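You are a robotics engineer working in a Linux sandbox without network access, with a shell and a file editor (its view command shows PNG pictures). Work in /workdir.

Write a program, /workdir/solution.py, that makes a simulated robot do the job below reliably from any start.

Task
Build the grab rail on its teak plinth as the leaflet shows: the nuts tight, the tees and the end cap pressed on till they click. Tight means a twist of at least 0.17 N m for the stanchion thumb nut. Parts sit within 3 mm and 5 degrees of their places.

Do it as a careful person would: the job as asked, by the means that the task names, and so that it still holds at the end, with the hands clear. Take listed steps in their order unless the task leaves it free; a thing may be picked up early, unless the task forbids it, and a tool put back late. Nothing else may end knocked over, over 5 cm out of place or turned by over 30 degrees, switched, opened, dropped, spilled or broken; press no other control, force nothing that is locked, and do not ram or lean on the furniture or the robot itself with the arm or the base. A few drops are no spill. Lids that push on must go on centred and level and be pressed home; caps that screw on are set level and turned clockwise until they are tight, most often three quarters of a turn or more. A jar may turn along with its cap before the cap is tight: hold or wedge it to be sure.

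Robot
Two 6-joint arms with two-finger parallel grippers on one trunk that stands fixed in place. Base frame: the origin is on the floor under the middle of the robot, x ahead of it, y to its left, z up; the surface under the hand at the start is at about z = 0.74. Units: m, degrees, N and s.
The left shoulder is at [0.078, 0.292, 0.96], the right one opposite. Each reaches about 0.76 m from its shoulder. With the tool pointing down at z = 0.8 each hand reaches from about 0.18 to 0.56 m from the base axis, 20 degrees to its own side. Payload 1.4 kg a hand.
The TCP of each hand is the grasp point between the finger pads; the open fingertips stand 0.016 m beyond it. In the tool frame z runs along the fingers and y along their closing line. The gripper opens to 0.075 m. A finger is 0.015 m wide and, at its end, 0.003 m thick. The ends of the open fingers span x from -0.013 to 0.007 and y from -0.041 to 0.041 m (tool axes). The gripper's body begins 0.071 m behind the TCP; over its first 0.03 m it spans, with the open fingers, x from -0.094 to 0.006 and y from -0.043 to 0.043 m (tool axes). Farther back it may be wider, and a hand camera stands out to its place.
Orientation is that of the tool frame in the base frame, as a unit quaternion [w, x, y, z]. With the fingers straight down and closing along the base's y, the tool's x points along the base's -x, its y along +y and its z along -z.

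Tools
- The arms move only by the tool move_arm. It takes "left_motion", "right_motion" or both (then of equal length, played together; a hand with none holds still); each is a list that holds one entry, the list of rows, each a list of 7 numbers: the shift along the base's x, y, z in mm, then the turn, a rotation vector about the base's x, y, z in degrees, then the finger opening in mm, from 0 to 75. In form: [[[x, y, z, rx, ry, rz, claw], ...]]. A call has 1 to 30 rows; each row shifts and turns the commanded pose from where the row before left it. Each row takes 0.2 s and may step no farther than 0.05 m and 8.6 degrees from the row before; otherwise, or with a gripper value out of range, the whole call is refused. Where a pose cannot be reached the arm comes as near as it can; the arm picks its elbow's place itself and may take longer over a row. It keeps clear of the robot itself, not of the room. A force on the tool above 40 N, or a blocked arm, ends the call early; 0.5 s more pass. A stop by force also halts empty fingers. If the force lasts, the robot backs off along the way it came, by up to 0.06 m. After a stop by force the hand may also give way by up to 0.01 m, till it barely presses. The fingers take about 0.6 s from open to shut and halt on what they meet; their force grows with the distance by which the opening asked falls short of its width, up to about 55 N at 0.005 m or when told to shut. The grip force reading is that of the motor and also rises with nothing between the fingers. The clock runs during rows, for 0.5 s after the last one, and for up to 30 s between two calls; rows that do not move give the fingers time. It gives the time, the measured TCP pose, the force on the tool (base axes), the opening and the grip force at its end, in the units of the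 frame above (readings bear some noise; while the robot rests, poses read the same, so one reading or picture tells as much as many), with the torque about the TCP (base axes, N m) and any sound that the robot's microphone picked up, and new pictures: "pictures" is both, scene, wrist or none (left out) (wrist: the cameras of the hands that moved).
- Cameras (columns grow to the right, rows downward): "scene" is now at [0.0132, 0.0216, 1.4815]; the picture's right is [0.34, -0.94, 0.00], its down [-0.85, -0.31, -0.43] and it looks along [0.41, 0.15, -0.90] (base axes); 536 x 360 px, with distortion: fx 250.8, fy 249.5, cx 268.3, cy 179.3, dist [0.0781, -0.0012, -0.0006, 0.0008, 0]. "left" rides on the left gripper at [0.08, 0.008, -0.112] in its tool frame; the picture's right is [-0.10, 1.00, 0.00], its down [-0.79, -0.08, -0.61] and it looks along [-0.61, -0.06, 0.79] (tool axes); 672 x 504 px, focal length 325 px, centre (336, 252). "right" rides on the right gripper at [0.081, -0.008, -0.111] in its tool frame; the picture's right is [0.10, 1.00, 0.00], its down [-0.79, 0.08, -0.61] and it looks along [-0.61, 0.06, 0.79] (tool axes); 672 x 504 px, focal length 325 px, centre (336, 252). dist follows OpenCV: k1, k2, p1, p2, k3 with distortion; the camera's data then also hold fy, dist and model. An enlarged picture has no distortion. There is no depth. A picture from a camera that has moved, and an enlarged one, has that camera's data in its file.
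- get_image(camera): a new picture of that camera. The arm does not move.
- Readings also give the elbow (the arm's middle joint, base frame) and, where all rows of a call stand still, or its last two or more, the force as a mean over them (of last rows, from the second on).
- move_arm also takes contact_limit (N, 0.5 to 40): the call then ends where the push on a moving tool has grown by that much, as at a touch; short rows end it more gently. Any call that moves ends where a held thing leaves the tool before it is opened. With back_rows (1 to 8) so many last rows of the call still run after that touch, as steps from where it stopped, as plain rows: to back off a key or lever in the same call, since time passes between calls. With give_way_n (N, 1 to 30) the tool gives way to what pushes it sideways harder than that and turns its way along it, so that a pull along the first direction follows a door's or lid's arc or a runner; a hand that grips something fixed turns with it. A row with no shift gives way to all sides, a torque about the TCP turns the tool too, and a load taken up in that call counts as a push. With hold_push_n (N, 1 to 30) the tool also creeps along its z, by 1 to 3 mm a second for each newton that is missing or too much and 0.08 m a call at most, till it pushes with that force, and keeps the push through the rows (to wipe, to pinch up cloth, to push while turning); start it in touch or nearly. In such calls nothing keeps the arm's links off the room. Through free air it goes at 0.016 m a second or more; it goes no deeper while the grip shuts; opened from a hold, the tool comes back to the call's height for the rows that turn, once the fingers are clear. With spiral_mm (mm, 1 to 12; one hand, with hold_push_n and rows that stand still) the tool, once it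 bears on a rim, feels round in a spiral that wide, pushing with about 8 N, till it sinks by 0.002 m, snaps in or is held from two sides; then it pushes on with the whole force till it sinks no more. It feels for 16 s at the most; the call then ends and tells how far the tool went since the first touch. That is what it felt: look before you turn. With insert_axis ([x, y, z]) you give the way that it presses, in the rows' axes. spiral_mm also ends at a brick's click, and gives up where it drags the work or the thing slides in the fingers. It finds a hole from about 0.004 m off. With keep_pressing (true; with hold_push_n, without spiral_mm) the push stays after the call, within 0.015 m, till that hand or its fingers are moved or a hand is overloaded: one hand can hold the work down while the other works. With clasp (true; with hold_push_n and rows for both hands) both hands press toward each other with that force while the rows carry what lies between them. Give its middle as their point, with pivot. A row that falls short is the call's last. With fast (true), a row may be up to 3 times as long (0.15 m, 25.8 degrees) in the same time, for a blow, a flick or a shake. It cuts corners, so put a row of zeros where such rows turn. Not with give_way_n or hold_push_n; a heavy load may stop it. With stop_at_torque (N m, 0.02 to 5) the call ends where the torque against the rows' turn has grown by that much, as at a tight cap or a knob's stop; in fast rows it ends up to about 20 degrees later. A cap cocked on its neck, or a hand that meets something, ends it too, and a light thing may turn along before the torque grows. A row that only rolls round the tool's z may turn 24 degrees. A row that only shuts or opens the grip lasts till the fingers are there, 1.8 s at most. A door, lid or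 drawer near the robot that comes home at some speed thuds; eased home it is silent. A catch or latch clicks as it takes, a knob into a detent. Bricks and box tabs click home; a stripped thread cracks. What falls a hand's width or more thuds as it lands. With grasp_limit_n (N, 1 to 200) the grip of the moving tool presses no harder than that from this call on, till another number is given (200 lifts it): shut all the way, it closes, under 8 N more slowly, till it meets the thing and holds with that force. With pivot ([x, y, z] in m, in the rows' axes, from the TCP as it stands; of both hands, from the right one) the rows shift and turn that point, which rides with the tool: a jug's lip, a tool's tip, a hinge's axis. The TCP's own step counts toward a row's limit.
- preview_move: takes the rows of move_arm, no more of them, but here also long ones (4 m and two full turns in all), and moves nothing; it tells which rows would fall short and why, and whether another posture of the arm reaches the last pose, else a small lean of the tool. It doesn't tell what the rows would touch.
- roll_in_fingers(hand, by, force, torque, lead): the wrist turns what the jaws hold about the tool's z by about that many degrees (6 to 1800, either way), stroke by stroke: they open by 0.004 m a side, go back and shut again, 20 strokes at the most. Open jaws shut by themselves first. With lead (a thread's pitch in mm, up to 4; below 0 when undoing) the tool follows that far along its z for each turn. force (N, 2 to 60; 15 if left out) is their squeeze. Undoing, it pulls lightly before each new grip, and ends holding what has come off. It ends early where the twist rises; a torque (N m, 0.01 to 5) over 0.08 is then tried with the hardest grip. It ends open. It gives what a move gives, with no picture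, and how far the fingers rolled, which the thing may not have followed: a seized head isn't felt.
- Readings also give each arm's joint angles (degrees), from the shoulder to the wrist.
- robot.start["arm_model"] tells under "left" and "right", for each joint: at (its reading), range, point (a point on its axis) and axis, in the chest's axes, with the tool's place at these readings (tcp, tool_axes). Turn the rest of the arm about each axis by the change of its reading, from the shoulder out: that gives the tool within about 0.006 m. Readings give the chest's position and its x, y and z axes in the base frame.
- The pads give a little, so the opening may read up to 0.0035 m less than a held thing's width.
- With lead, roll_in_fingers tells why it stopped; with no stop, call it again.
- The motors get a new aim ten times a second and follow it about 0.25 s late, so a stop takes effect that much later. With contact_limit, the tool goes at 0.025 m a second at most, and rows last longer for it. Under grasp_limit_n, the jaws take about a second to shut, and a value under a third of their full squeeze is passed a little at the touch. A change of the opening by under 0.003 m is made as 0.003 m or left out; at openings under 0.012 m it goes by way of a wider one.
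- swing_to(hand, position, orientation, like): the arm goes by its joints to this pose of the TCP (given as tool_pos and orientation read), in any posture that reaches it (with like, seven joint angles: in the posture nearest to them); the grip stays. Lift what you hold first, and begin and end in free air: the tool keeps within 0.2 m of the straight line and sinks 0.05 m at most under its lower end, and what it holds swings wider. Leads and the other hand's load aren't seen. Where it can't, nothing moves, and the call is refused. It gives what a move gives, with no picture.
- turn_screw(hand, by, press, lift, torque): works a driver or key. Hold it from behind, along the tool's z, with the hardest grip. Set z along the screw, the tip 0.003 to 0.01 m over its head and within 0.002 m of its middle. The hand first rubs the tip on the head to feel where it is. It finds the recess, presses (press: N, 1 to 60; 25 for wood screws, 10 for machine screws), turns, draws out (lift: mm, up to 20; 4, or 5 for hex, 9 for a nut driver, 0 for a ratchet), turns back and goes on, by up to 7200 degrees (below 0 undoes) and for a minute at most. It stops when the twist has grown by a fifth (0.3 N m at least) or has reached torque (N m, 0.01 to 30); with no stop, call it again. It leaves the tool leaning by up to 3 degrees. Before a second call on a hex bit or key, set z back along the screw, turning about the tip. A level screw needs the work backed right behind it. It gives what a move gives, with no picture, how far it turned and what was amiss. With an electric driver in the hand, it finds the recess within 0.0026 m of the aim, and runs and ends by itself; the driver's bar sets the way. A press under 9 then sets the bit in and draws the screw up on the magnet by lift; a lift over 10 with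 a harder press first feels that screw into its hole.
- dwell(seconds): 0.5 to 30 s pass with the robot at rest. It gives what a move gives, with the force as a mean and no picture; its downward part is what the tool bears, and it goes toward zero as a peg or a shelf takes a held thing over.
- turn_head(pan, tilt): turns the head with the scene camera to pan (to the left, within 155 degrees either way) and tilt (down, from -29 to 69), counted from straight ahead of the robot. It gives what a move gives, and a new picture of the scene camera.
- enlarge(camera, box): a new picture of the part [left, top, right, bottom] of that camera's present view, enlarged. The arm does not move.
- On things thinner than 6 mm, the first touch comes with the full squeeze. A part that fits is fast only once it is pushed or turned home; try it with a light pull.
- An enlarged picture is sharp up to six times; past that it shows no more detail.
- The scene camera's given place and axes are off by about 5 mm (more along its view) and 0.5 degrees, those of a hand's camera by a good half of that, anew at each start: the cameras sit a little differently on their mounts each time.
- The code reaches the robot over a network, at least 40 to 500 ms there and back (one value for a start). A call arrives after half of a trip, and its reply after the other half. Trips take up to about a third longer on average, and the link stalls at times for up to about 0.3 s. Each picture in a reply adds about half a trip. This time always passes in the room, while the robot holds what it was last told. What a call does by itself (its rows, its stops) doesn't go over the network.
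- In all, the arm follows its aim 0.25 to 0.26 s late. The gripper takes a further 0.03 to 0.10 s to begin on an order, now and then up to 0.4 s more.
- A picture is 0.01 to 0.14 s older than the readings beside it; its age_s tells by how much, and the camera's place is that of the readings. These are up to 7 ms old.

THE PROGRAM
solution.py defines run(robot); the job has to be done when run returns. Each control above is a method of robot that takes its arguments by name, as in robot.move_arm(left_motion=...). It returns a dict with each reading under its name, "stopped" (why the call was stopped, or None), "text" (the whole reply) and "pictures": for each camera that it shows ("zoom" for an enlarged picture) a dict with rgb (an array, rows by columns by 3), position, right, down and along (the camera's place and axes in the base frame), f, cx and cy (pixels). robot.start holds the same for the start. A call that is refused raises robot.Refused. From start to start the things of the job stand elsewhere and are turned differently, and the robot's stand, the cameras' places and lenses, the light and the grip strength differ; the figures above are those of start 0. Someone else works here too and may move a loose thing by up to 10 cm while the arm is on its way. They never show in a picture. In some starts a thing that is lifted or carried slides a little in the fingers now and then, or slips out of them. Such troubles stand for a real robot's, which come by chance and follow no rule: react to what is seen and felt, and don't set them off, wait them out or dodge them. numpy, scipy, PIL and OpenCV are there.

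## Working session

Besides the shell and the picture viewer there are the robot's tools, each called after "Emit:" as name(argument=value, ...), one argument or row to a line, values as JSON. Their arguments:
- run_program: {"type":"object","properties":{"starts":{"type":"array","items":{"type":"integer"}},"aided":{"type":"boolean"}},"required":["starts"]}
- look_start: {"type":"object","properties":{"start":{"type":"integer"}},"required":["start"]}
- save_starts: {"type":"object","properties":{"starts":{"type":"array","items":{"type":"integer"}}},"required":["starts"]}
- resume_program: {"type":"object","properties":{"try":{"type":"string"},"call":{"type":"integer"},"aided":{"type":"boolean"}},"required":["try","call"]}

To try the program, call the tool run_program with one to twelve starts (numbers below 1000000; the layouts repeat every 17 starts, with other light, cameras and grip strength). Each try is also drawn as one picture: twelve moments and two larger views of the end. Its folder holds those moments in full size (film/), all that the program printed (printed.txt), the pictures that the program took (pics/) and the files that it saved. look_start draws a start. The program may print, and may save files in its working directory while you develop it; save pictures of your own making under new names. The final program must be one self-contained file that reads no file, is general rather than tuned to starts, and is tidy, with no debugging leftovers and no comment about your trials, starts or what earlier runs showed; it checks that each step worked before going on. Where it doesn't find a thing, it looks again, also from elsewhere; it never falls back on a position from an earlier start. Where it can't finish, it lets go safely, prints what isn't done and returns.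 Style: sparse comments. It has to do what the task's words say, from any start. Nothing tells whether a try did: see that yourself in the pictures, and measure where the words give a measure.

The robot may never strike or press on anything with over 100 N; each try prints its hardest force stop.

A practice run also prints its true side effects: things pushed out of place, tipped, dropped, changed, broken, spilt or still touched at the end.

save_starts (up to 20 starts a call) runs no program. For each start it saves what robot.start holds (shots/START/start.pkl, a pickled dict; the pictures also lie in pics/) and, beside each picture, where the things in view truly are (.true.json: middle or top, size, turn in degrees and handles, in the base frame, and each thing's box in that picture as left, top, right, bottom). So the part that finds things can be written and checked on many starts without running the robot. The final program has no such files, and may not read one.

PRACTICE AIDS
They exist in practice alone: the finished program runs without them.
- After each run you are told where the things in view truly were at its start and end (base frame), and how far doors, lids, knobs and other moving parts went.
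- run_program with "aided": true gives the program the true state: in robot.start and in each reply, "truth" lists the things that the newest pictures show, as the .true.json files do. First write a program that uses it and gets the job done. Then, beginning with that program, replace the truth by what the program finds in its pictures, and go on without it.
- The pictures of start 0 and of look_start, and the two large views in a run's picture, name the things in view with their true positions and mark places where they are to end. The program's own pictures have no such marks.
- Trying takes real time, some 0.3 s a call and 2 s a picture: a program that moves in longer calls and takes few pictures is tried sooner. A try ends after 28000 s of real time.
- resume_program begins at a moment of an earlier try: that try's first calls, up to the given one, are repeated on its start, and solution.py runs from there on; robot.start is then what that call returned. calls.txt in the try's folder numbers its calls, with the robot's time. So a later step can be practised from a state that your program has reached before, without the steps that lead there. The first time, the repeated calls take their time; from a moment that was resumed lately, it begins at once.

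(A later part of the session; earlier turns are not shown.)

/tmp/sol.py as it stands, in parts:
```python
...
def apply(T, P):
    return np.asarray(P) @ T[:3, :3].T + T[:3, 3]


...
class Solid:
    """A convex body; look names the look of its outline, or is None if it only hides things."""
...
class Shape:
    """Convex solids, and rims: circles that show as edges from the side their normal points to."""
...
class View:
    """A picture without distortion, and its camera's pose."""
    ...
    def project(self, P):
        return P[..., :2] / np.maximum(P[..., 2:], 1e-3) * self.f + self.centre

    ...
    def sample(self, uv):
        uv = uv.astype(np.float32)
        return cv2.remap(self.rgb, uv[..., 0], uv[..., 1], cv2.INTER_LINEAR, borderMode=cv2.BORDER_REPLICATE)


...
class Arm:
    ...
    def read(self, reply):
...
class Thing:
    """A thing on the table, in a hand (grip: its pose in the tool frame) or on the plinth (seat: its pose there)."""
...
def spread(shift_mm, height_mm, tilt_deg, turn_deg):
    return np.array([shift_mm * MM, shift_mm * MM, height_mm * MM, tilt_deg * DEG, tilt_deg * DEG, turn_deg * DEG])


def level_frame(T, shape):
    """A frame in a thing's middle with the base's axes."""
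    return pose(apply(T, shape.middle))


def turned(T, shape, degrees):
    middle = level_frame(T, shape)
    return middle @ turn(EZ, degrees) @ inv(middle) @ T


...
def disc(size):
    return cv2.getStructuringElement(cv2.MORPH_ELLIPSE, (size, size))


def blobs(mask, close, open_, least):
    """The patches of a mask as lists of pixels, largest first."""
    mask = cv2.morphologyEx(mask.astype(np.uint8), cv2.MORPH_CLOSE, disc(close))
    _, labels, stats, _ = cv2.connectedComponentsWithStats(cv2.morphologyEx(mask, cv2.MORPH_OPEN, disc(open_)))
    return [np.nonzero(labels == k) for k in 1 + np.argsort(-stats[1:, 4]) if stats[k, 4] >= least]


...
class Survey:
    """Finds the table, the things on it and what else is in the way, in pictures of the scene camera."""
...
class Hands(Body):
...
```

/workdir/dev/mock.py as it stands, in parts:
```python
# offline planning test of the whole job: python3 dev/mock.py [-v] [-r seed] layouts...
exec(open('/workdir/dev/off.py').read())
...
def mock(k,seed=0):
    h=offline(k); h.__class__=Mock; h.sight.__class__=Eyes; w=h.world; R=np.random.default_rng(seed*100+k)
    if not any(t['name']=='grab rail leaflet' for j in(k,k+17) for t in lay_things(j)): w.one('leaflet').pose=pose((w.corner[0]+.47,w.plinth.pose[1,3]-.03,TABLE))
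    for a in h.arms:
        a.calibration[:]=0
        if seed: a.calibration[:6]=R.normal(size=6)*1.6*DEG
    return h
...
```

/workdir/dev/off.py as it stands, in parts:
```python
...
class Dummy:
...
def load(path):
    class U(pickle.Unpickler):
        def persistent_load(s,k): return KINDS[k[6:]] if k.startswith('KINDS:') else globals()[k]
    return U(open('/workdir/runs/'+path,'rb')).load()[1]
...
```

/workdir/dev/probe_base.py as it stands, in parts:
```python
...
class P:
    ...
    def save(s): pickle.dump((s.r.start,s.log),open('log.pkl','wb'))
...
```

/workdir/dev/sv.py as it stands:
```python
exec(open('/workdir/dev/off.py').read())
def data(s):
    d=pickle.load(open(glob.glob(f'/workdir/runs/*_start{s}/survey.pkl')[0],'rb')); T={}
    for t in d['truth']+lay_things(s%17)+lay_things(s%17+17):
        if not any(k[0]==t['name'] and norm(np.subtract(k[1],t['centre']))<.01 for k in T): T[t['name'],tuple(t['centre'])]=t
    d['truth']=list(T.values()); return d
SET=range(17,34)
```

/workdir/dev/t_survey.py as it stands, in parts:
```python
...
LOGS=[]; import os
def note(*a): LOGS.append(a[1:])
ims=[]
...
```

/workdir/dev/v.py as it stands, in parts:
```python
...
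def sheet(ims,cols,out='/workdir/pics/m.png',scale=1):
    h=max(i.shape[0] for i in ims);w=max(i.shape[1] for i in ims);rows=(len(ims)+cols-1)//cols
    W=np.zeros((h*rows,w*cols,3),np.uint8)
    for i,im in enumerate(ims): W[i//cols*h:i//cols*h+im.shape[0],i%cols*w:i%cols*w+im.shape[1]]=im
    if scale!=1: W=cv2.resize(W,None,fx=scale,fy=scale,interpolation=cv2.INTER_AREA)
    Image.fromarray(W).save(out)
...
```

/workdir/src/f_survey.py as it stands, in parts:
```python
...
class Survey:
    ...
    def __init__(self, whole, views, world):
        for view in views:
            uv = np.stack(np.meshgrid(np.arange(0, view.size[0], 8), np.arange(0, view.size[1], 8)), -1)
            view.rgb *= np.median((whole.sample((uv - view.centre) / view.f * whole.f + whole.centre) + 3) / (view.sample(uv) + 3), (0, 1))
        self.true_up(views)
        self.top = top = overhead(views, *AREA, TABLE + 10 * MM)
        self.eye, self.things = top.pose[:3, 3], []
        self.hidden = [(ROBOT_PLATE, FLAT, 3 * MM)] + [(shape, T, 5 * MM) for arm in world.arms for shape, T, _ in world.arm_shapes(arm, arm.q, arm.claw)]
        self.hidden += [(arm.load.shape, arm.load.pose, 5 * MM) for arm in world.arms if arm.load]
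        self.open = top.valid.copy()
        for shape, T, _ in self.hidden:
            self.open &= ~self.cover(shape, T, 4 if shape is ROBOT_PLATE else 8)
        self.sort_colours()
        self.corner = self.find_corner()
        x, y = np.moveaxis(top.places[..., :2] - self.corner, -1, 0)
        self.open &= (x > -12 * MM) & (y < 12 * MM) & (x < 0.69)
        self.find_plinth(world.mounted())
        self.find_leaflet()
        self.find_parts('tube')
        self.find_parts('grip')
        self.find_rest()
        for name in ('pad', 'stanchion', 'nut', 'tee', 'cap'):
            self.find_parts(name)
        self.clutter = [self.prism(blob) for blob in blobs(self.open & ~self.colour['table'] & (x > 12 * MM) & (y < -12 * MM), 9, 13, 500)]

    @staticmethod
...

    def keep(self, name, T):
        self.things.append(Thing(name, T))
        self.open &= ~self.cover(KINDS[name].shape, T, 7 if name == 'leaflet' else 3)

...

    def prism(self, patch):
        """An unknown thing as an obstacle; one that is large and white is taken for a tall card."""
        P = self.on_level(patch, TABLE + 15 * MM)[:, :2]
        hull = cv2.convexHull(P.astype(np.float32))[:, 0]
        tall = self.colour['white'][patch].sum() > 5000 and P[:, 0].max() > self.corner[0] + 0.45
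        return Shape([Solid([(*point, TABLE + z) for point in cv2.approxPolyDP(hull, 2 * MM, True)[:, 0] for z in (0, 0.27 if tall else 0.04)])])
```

View /workdir/pics/m.png

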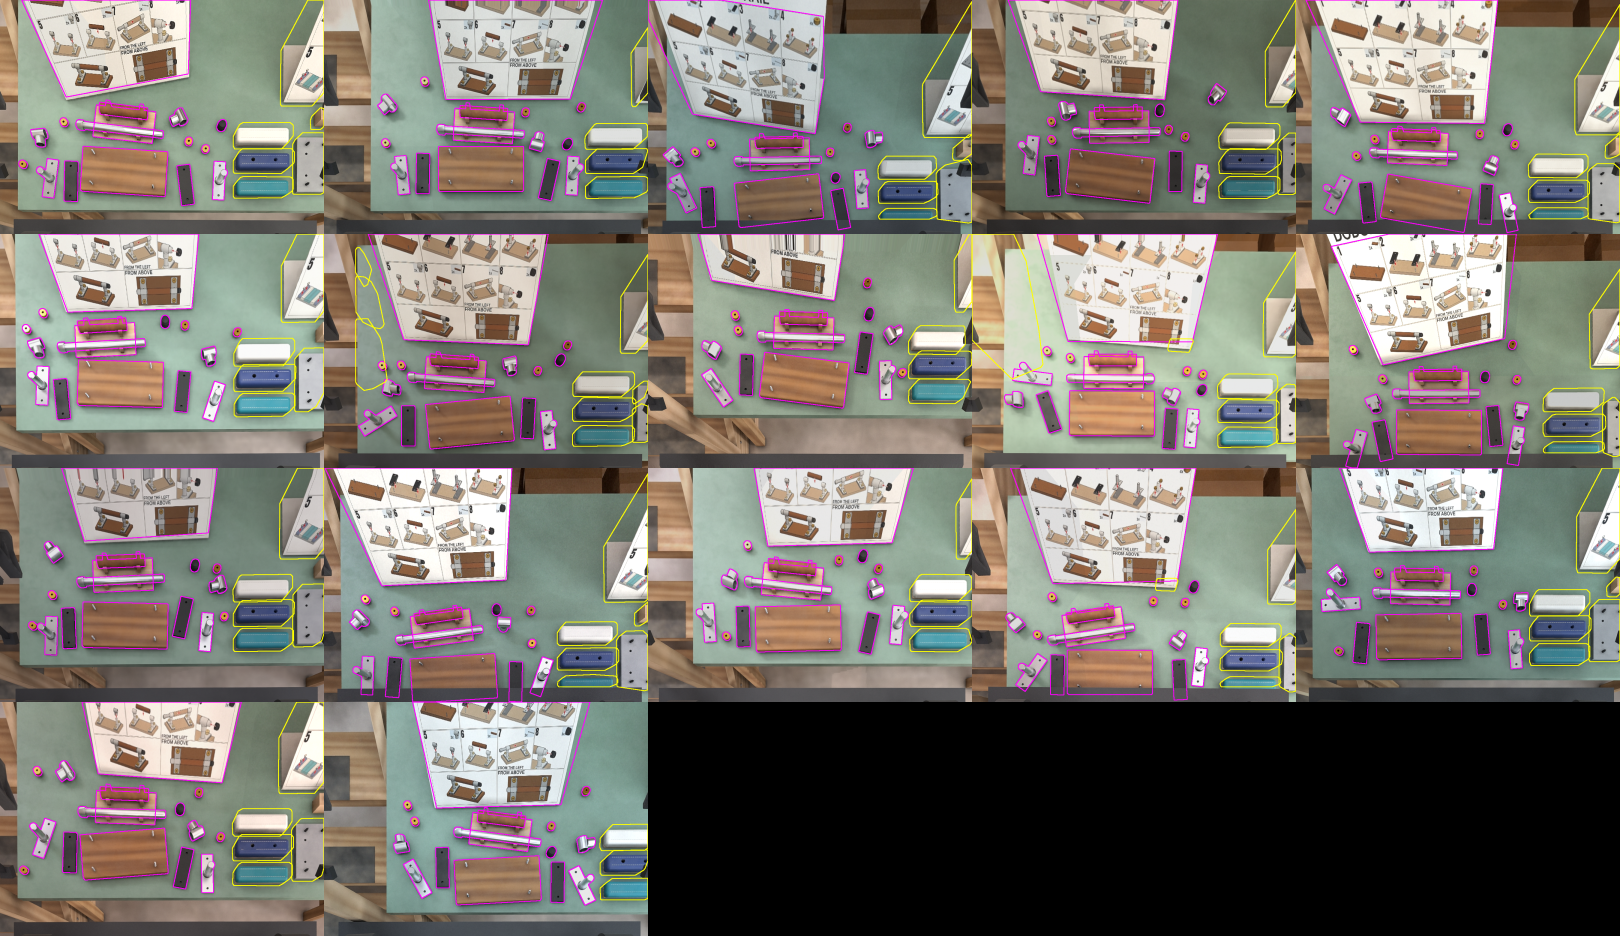

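```bash
cd /workdir && cat > /tmp/s1.py <<'EOF'
exec(open('/workdir/dev/sv.py').read())
ims=[];crops=[]
for s in SET:
    d=data(s); h=Hands(Dummy(d['start']))
    for a,q in zip(h.arms,d['q']): a.q=q
    S=Survey(View(d['scene']),[View(t) for t in d['tiles']],h.world)
    pickle.dump(S,open(f'/tmp/S{s}.pkl','wb'))
    im=S.top.rgb.clip(0,255).astype(np.uint8)
    if s in(25,23): ims.append(np.rot90(im)[100:,:800])
    t=[x for x in S.things if x.name=='tube'][0]; uv=S.top.project(apply(inv(S.top.pose),t.middle)).astype(int)
    crops.append(np.rot90(im[uv[1]-170:uv[1]+170,uv[0]-45:uv[0]+45]))
sheet(ims,2,'/tmp/a.png'); sheet(crops,4,'/tmp/b.png',scale=1.17)
A,B=[np.array(Image.open(f)) for f in('/tmp/a.png','/tmp/b.png')]
W=np.zeros((A.shape[0]+B.shape[0],1600,3),np.uint8); W[:A.shape[0]]=A; W[A.shape[0]:,:B.shape[1]]=B; Image.fromarray(W).save('/workdir/pics/m.png')
EOF
python3 /tmp/s1.py
```

```text
(no output)
```

View /workdir/pics/m.png

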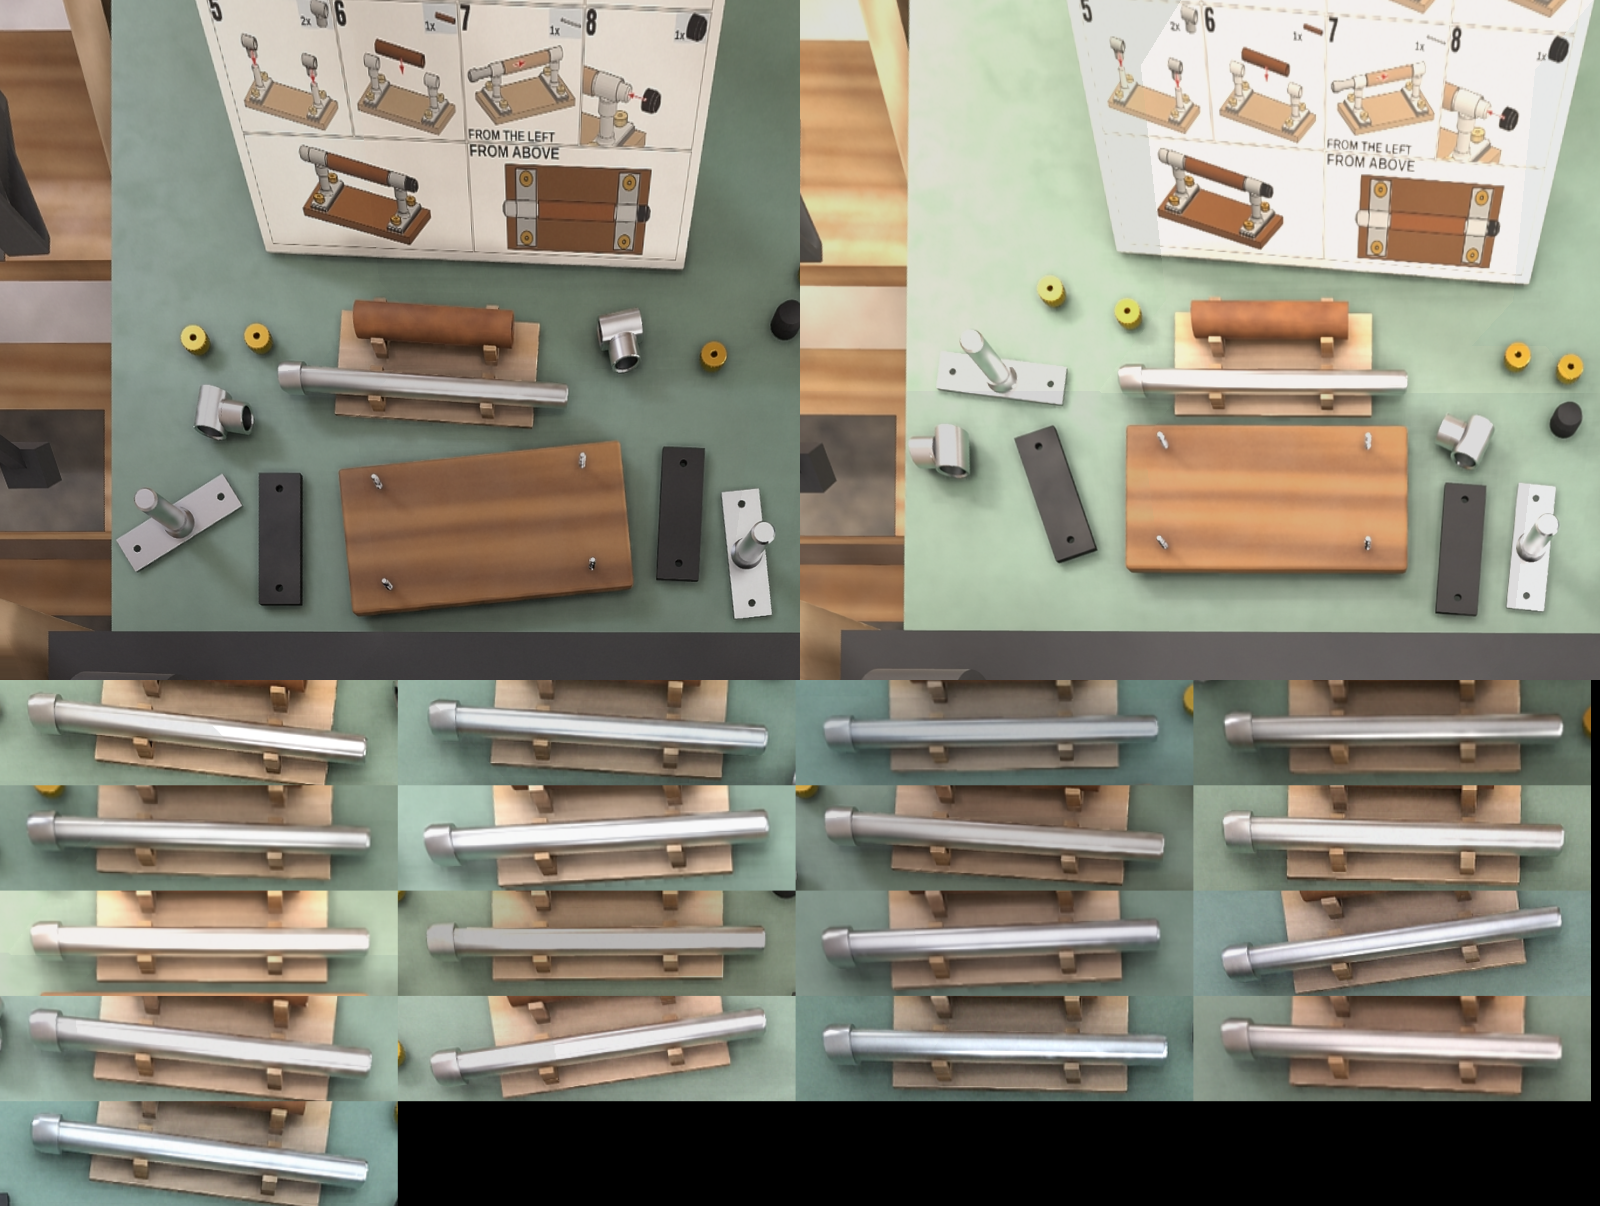

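```bash
cd /workdir && cat > /tmp/s2.py <<'EOF'
exec(open('/workdir/dev/sv.py').read())
for s in SET:
    S=pickle.load(open(f'/tmp/S{s}.pkl','rb')); top=S.top
    x, y = np.moveaxis(top.places[..., :2] - S.corner, -1, 0)
    inner=S.open & (x > 12 * MM) & (y < -12 * MM)
    grey=np.log(cv2.GaussianBlur(top.rgb,(0,0),1.2)+8)
    g=np.hypot(*np.gradient(grey,axis=(0,1))).max(-1)
    o=[]
    for b in blobs(inner & ~S.colour['table'], 9, 13, 500):
        m=np.zeros(inner.shape,np.uint8); m[b]=1
        ring=(cv2.dilate(m,disc(3))>cv2.erode(m,disc(3)))&(cv2.erode(np.uint8(inner),disc(13))>0)
        near=cv2.dilate(np.float32(g*inner),disc(11))
        o.append('(%d,%d %d: %.0f)'%(x[b].mean()/MM,y[b].mean()/MM,len(b[0])/100,np.median(near[ring])*1000 if ring.any() else -1))
    t=[x for x in S.things if x.name=='tube'][0]; sh=[]
    for T in (t.pose,turned(t.pose,t.shape,180)):
        fr=level_frame(T,TUBE); f=Fit(top,fr,[(TUBE,inv(fr)@T)],spread(4,.01,.01,6),(5,3,2,1.5)); sh.append(f.share)
    print(s,np.round(sh,2),*o)
EOF
python3 /tmp/s2.py
```

```text
17 [0.67 0.53] (479,-962 299: 223) (151,-973 157: 160) (160,-820 113: 209) (243,-818 112: 163) (74,-818 97: 225) (299,-1008 15: 158)
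18 [0.6  0.57] (242,-815 112: 186) (160,-814 110: 186) (73,-817 104: 208) (463,-901 74: 169)
19 [0.53 0.41] (490,-952 342: 186) (172,-967 181: 184) (176,-805 104: 172) (257,-802 101: 171) (105,-806 46: 152) (323,-997 29: 156)
20 [0.67 0.63] (458,-922 166: 157) (159,-814 117: 192) (242,-811 113: 177) (73,-812 105: 187) (150,-943 74: 128)
21 [0.64 0.51] (469,-963 292: 173) (149,-982 161: 200) (156,-825 108: 187) (240,-822 106: 162) (83,-824 49: 178) (306,-1014 21: 149)
22 [0.67 0.57] (485,-970 297: 178) (170,-983 141: 178) (167,-830 122: 199) (252,-828 117: 125) (78,-829 108: 248)
23 [0.65 0.51] (457,-924 136: 164) (149,-820 113: 169) (233,-818 111: 183) (336,-41 102: 8) (62,-818 101: 179) (499,-40 62: 6) (100,-950 45: 111) (622,-24 19: 6) (210,-941 10: 104)
24 [0.77 0.7 ] (164,-821 122: 168) (246,-810 106: 154) (78,-814 104: 265) (455,-907 86: 188)
25 [0.57 0.56] (486,-49 223: 5) (457,-923 162: 165) (163,-815 107: 154) (245,-812 106: 124) (78,-813 95: 174) (140,-947 81: 124) (382,-594 11: 221)
26 [0.67 0.56] (453,-923 162: 185) (156,-817 108: 142) (239,-814 105: 161) (144,-949 76: 114) (83,-817 50: 122)
27 [0.61 0.5 ] (475,-954 306: 196) (163,-967 155: 126) (164,-814 118: 188) (247,-811 114: 161) (76,-812 106: 231)
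28 [0.6  0.48] (465,-961 288: 219) (145,-980 159: 136) (152,-824 108: 156) (236,-821 106: 177) (78,-824 50: 161) (303,-1012 18: 159)
29 [0.67 0.57] (162,-827 121: 194) (246,-824 115: 149) (74,-821 103: 244) (457,-912 81: 170)
30 [0.64 0.55] (449,-919 144: 169) (157,-813 105: 146) (240,-810 103: 136) (144,-943 71: 144) (85,-810 43: 183) (407,-536 9: 237)
31 [0.62 0.52] (480,-966 297: 217) (152,-979 158: 145) (160,-826 115: 176) (245,-824 113: 176) (73,-825 103: 200) (297,-1013 12: 190)
32 [0.61 0.51] (478,-962 324: 170) (161,-973 159: 148) (162,-819 120: 137) (245,-817 115: 142) (75,-818 106: 210)
33 [0.54 0.46] (242,-799 94: 159) (72,-799 86: 231) (159,-790 83: 199)
```

```bash
cd /workdir && python3 - <<'EOF'
def sub(f,a,b):
    s=open(f).read(); assert s.count(a)==1,(f,a,s.count(a)); open(f,'w').write(s.replace(a,b))
sub('src/f_survey.py','''        self.clutter = [self.prism(blob) for blob in blobs(self.open & ~self.colour['table'] & (x > 12 * MM) & (y < -12 * MM), 9, 13, 500)]
''','''        self.open &= (x > 12 * MM) & (y < -12 * MM)
        self.clutter = [self.prism(patch) for patch in blobs(self.open & ~self.colour['table'], 9, 13, 500) if self.has_edges(patch)]
''')
sub('src/f_survey.py','''    def keep(self, name, T):
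''','''    def head_width(self, T):
        """How wide (mm) the tube shows where its head would be."""
        P = box(np.arange(-21, 22), np.arange(3, 15), (0,))
        colours = np.log(self.top.sample(self.top.project(apply(inv(self.top.pose) @ T, P)).reshape(43, -1, 2)).mean(1) + 8)
        tint = colours[:, 0] - colours[:, 1]
        return np.clip(np.abs(tint - np.linspace(tint[0], tint[-1], 43)) / abs(tint[16:27].mean() - tint[[0, -1]].mean() + 1e-6), 0, 1).sum()

    def keep(self, name, T):
        if name == 'tube' and T[2, 3] < TABLE + 0.06:
            note('   part', 'head', [self.head_width(X) for X in (T, turned(T, TUBE, 180))])
            T = max(T, turned(T, TUBE, 180), key=self.head_width)
''')
sub('src/f_survey.py','''    def prism(self, patch):''','''    def has_edges(self, patch):
        """Glare on the table has none."""
        mask = np.zeros(self.open.shape, np.uint8)
        mask[patch] = 1
        border = (mask > cv2.erode(mask, disc(3))) & (cv2.erode(np.uint8(self.open), disc(13)) > 0)
        slope = np.hypot(*np.gradient(np.log(cv2.GaussianBlur(self.top.rgb, (0, 0), 1.2) + 8), axis=(0, 1))).max(-1)
        return not border.any() or np.median(cv2.dilate(np.float32(slope * self.open), disc(11))[border]) > 0.035

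    def prism(self, patch):''')
EOF
sed -i "s/^def note(\*a): LOGS.append(a\[1:\])/def note(*a): LOGS.append(a[1:])/" dev/t_survey.py; python3 dev/t_survey.py | grep -o 'hea:[0-9.,]*\|clutter.*\|tube[^a-z]*' | paste -sd' '
```

```text
clutter 6 hea:24.17,23.35 clutter 4 hea:25.83,20.38 tube [-7. -0. -1.] 0  clutter 6 hea:23.31,19.22 clutter 5 hea:26.64,20.77 clutter 6 hea:24.31,21.30 tube [ 4.  4. -1.] 1  clutter 5 hea:27.11,25.13 tube [ 2. -3. -1.] -180  clutter 6 hea:23.04,23.35 clutter 4 hea:27.44,21.87 tube [-3.  3. -1.] -1  clutter 6 hea:21.54,22.80 clutter 5 hea:23.52,20.03 tube [-5. -5. -1.] 1  clutter 5 hea:25.52,21.09 clutter 6 hea:24.14,20.24 tube [ 3.  3. -1.] -180  clutter 4 hea:23.80,24.59 tube [-2. -5. -1.] 1  clutter 6 hea:22.66,19.88 tube [ 5.  0. -1.] 0  clutter 6 hea:26.07,21.94 clutter 5 hea:24.47,22.50 clutter 3 hea:25.41,19.81
```

```bash
cd /workdir && python3 - <<'EOF'
s=open('src/f_survey.py').read()
i=s.index('    def head_width'); j=s.index('    def keep(')
s=s[:i]+'''    def shoulder(self, T):
        """How much the tube's look changes along it where the shoulder of its head would be."""
        uv = self.top.project(apply(inv(self.top.pose) @ T, box(np.arange(-14, 15), (-8, -6, 6, 8), (0,))))
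        return np.abs(np.einsum('ijk,j', np.log(self.top.sample(uv.reshape(-1, 4, 2)) + 8), (-1, -1, 1, 1))).mean()

'''+s[j:]
s=s.replace("[self.head_width(X)","[self.shoulder(X)").replace("key=self.head_width","key=self.shoulder")
open('src/f_survey.py','w').write(s)
EOF
python3 dev/t_survey.py | grep -o 'hea:[0-9.,]*\|tube[^a-z]*' | paste -sd' '
```

```text
hea:0.34,0.11 hea:0.30,0.16 tube [-7. -0. -1.] 0  hea:0.25,0.13 hea:0.30,0.21 hea:0.33,0.12 tube [ 4.  4. -1.] 1  hea:0.25,0.10 hea:0.25,0.14 hea:0.24,0.10 tube [-3.  3. -1.] -1  hea:0.12,0.17 hea:0.23,0.12 tube [-5. -5. -1.] 1  hea:0.31,0.10 hea:0.30,0.18 tube [ 3.  3. -1.] 0  hea:0.22,0.14 tube [-2. -5. -1.] 1  hea:0.31,0.14 tube [ 5.  0. -1.] 0  hea:0.31,0.11 hea:0.24,0.09 hea:0.34,0.11
```

```bash
cd /workdir && python3 - <<'EOF'
s=open('src/f_survey.py').read()
s=s.replace("box(np.arange(-14, 15), (-8, -6, 6, 8), (0,))","box(np.arange(-14, 15), (-5, -3.5, 3.5, 5), (0,))")
s=s.replace("T = max(T, turned(T, TUBE, 180), key=self.shoulder)","T = max(T, turned(T, TUBE, 180), key=lambda T: self.shoulder(T) * (1 + 0.15 * T[1, 1]))")
open('src/f_survey.py','w').write(s)
s=open('dev/mock.py').read()
i=s.index("    if not any(t['name']=='grab rail leaflet'"); j=s.index("    for a in h.arms:\n        a.calibration[:]=0")
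s=s[:i]+"""    things,w.corner,cl=pickle.load(open(f'/workdir/worlds/{k}.pkl','rb')); w.things=[Thing(*t) for t in things]; w.clutter=[Shape([Solid(c)]) for c in cl]
"""+s[j:]
open('dev/mock.py','w').write(s)
EOF
python3 dev/t_survey.py | grep -o 'hea:[0-9.,]*\|tube[^a-z]*' | paste -sd' '; (python3 dev/mock.py 0 1 2 3 4 5 6 7 8 > /tmp/m1.txt 2>&1 &  python3 dev/mock.py 9 10 11 12 13 14 15 16 > /tmp/m2.txt 2>&1; wait); cut -c1-200 /tmp/m1.txt /tmp/m2.txt | grep -v '^Stopped'
```

```text
hea:0.41,0.13 hea:0.27,0.12 tube [-7. -0. -1.] 0  hea:0.24,0.06 hea:0.28,0.13 hea:0.33,0.09 tube [ 4.  4. -1.] 1  hea:0.31,0.06 hea:0.33,0.13 hea:0.22,0.08 tube [-3.  3. -1.] -1  hea:0.07,0.22 hea:0.28,0.07 tube [-5. -5. -1.] 1  hea:0.29,0.08 hea:0.29,0.11 tube [ 3.  3. -1.] 0  hea:0.25,0.14 tube [-2. -5. -1.] 1  hea:0.33,0.09 tube [ 5.  0. -1.] 0  hea:0.35,0.09 hea:0.33,0.08 hea:0.29,0.09
LAYOUT 0 [345. 135.] corner [219. 497.] 
   TROUBLE set_tee Failed no place from which to look at the tee @ set_tee>bring>fetch>approach 182
   cpu 15 s, 725 s of rows; RELAY tee [453. 400. 755.]
LAYOUT 1 [354.  27.] corner [219. 397.] 
/workdir/src/g_hands.py:88: RuntimeWarning: divide by zero encountered in divide
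  return arm.aims(q, np.clip(give / DEAD_BAND, -1, 1)) + give
/workdir/src/g_hands.py:88: RuntimeWarning: invalid value encountered in divide
  return arm.aims(q, np.clip(give / DEAD_BAND, -1, 1)) + give
   TROUBLE set_tee AssertionError  @ set_tee>press 40
   cpu 24 s, 721 s of rows; RELAY tee [543. 322. 755.]; RELAY tee [545. 332. 775.]
LAYOUT 2 [248. 113.] corner [100. 495.] 
   TROUBLE set_tee Failed no place from which to look at the tee @ set_tee>bring>fetch>approach 182
   cpu 19 s, 954 s of rows; RELAY tee [375. 438. 755.]
LAYOUT 3 [330.  88.] corner [219. 443.] 
The grab rail is built.
   cpu 13 s, 961 s of rows; RELAY tee [520. 303. 775.]; RELAY tee [ 547. -207.  755.]; RELAY tee [ 545. -197.  775.]
LAYOUT 4 [240. 116.] corner [123. 504.] 
   TROUBLE set_tee AssertionError  @ set_tee>press 40
   cpu 25 s, 992 s of rows; RELAY tee [386. 410. 755.]; RELAY tee [295. 414. 775.]
LAYOUT 5 [418. 147.] corner [268. 504.] 
   TROUBLE set_tee AssertionError  @ set_tee>press 40
   cpu 10 s, 697 s of rows; RELAY nut [420. 389. 740.]; RELAY nut [545. -36. 740.]; RELAY tee [428. 432. 755.]; RELAY tee [420. 439. 775.]
LAYOUT 6 [289.  63.] corner [182. 443.] 
   TROUBLE set_tee AssertionError  @ set_tee>press 40
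   cpu 21 s, 978 s of rows; RELAY tee [379. 349. 755.]; RELAY tee [370. 353. 775.]
LAYOUT 7 [429.  29.] corner [314. 403.] 
   TROUBLE set_tee AssertionError  @ set_tee>press 40
   cpu 8 s, 667 s of rows; RELAY nut [ 520. -187.  740.]; RELAY tee [520. 338. 775.]
LAYOUT 8 [319.  83.] corner [161. 450.] 
   TROUBLE set_tee AssertionError  @ set_tee>press 40
   cpu 21 s, 756 s of rows; RELAY tee [420. 385. 775.]
LAYOUT 9 [256.  73.] corner [123. 445.] 
/workdir/src/g_hands.py:88: RuntimeWarning: divide by zero encountered in divide
  return arm.aims(q, np.clip(give / DEAD_BAND, -1, 1)) + give
/workdir/src/g_hands.py:88: RuntimeWarning: invalid value encountered in divide
  return arm.aims(q, np.clip(give / DEAD_BAND, -1, 1)) + give
   TROUBLE set_tee AssertionError  @ set_tee>press 40
   cpu 26 s, 971 s of rows; RELAY tee [345. 380. 775.]
LAYOUT 10 [391. 132.] corner [267. 491.] 
   TROUBLE set_tee AssertionError  @ set_tee>press 40
   cpu 12 s, 643 s of rows; RELAY tee [595. 351. 775.]
LAYOUT 11 [217. 117.] corner [128. 500.] 
   TROUBLE set_tee AssertionError  @ set_tee>press 40
   cpu 25 s, 1107 s of rows; RELAY tee [400. 426. 755.]; RELAY tee [395. 435. 775.]
LAYOUT 12 [382.  49.] corner [268. 404.] 
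   TROUBLE set_tee AssertionError  @ set_tee>press 40
   cpu 12 s, 661 s of rows; RELAY nut [420. 289. 740.]; RELAY tee [470. 314. 775.]
LAYOUT 13 [236.  90.] corner [119. 438.] 
   TROUBLE set_tee AssertionError  @ set_tee>press 40
   cpu 21 s, 1050 s of rows; RELAY tee [470. 373. 775.]
LAYOUT 14 [355. 139.] corner [221. 502.] 
   TROUBLE set_tee Failed no place from which to look at the tee @ set_tee>bring>fetch>approach 182
   cpu 9 s, 715 s of rows; RELAY tee [472. 422. 755.]
LAYOUT 15 [409. 135.] corner [268. 499.] 
   TROUBLE set_tee AssertionError  @ set_tee>press 40
   cpu 14 s, 690 s of rows; RELAY nut [570. 434. 740.]; RELAY tee [593. 374. 755.]; RELAY tee [595. 384. 775.]
LAYOUT 16 [323. -28.] corner [221. 345.] 
   TROUBLE fasten Failed no clear way for the left arm @ fasten>screw>travel>route>route 198
   cpu 20 s, 556 s of rows; 
```

```bash
cd /workdir && ls && wc -l src/* dev/*
```

```text
bak
dev
mont.py
pics
runs
shots
solution.py
src
start0
worlds
    85 src/a_math.py
   120 src/b_shapes.py
   206 src/c_vision.py
   239 src/d_arm.py
   198 src/e_world.py
   224 src/f_sight.py
   231 src/f_survey.py
   269 src/g_hands.py
   218 src/h_work.py
   176 src/j_job.py
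   280 src/k_rail.py
    49 src/m_run.py
    25 dev/an2.py
    15 dev/bl.py
    10 dev/build.py
    82 dev/cal.pkl
    16 dev/cal1.py
    20 dev/cal2.py
    28 dev/cal3.py
    13 dev/fing.py
     7 dev/full.py
    40 dev/geo1.py
    71 dev/geo2.py
   116 dev/harness.py
    28 dev/kin0.py
    12 dev/lay.py
    77 dev/mock.py
    41 dev/off.py
    34 dev/p1.py
    28 dev/p2.py
    19 dev/p3.py
    19 dev/p4.py
    29 dev/p5.py
    15 dev/p6.py
    35 dev/p_survey.py
    29 dev/probe_base.py
     5 dev/rest.py
    21 dev/stair.py
     7 dev/sv.py
    56 dev/t_arm.py
    55 dev/t_arm2.py
    15 dev/t_ik.py
    22 dev/t_survey.py
    24 dev/util.py
    29 dev/v.py
    22 dev/win.py
    16 dev/win2.py
     7 dev/zo.py
    13 dev/zo2.py
  3396 total
```

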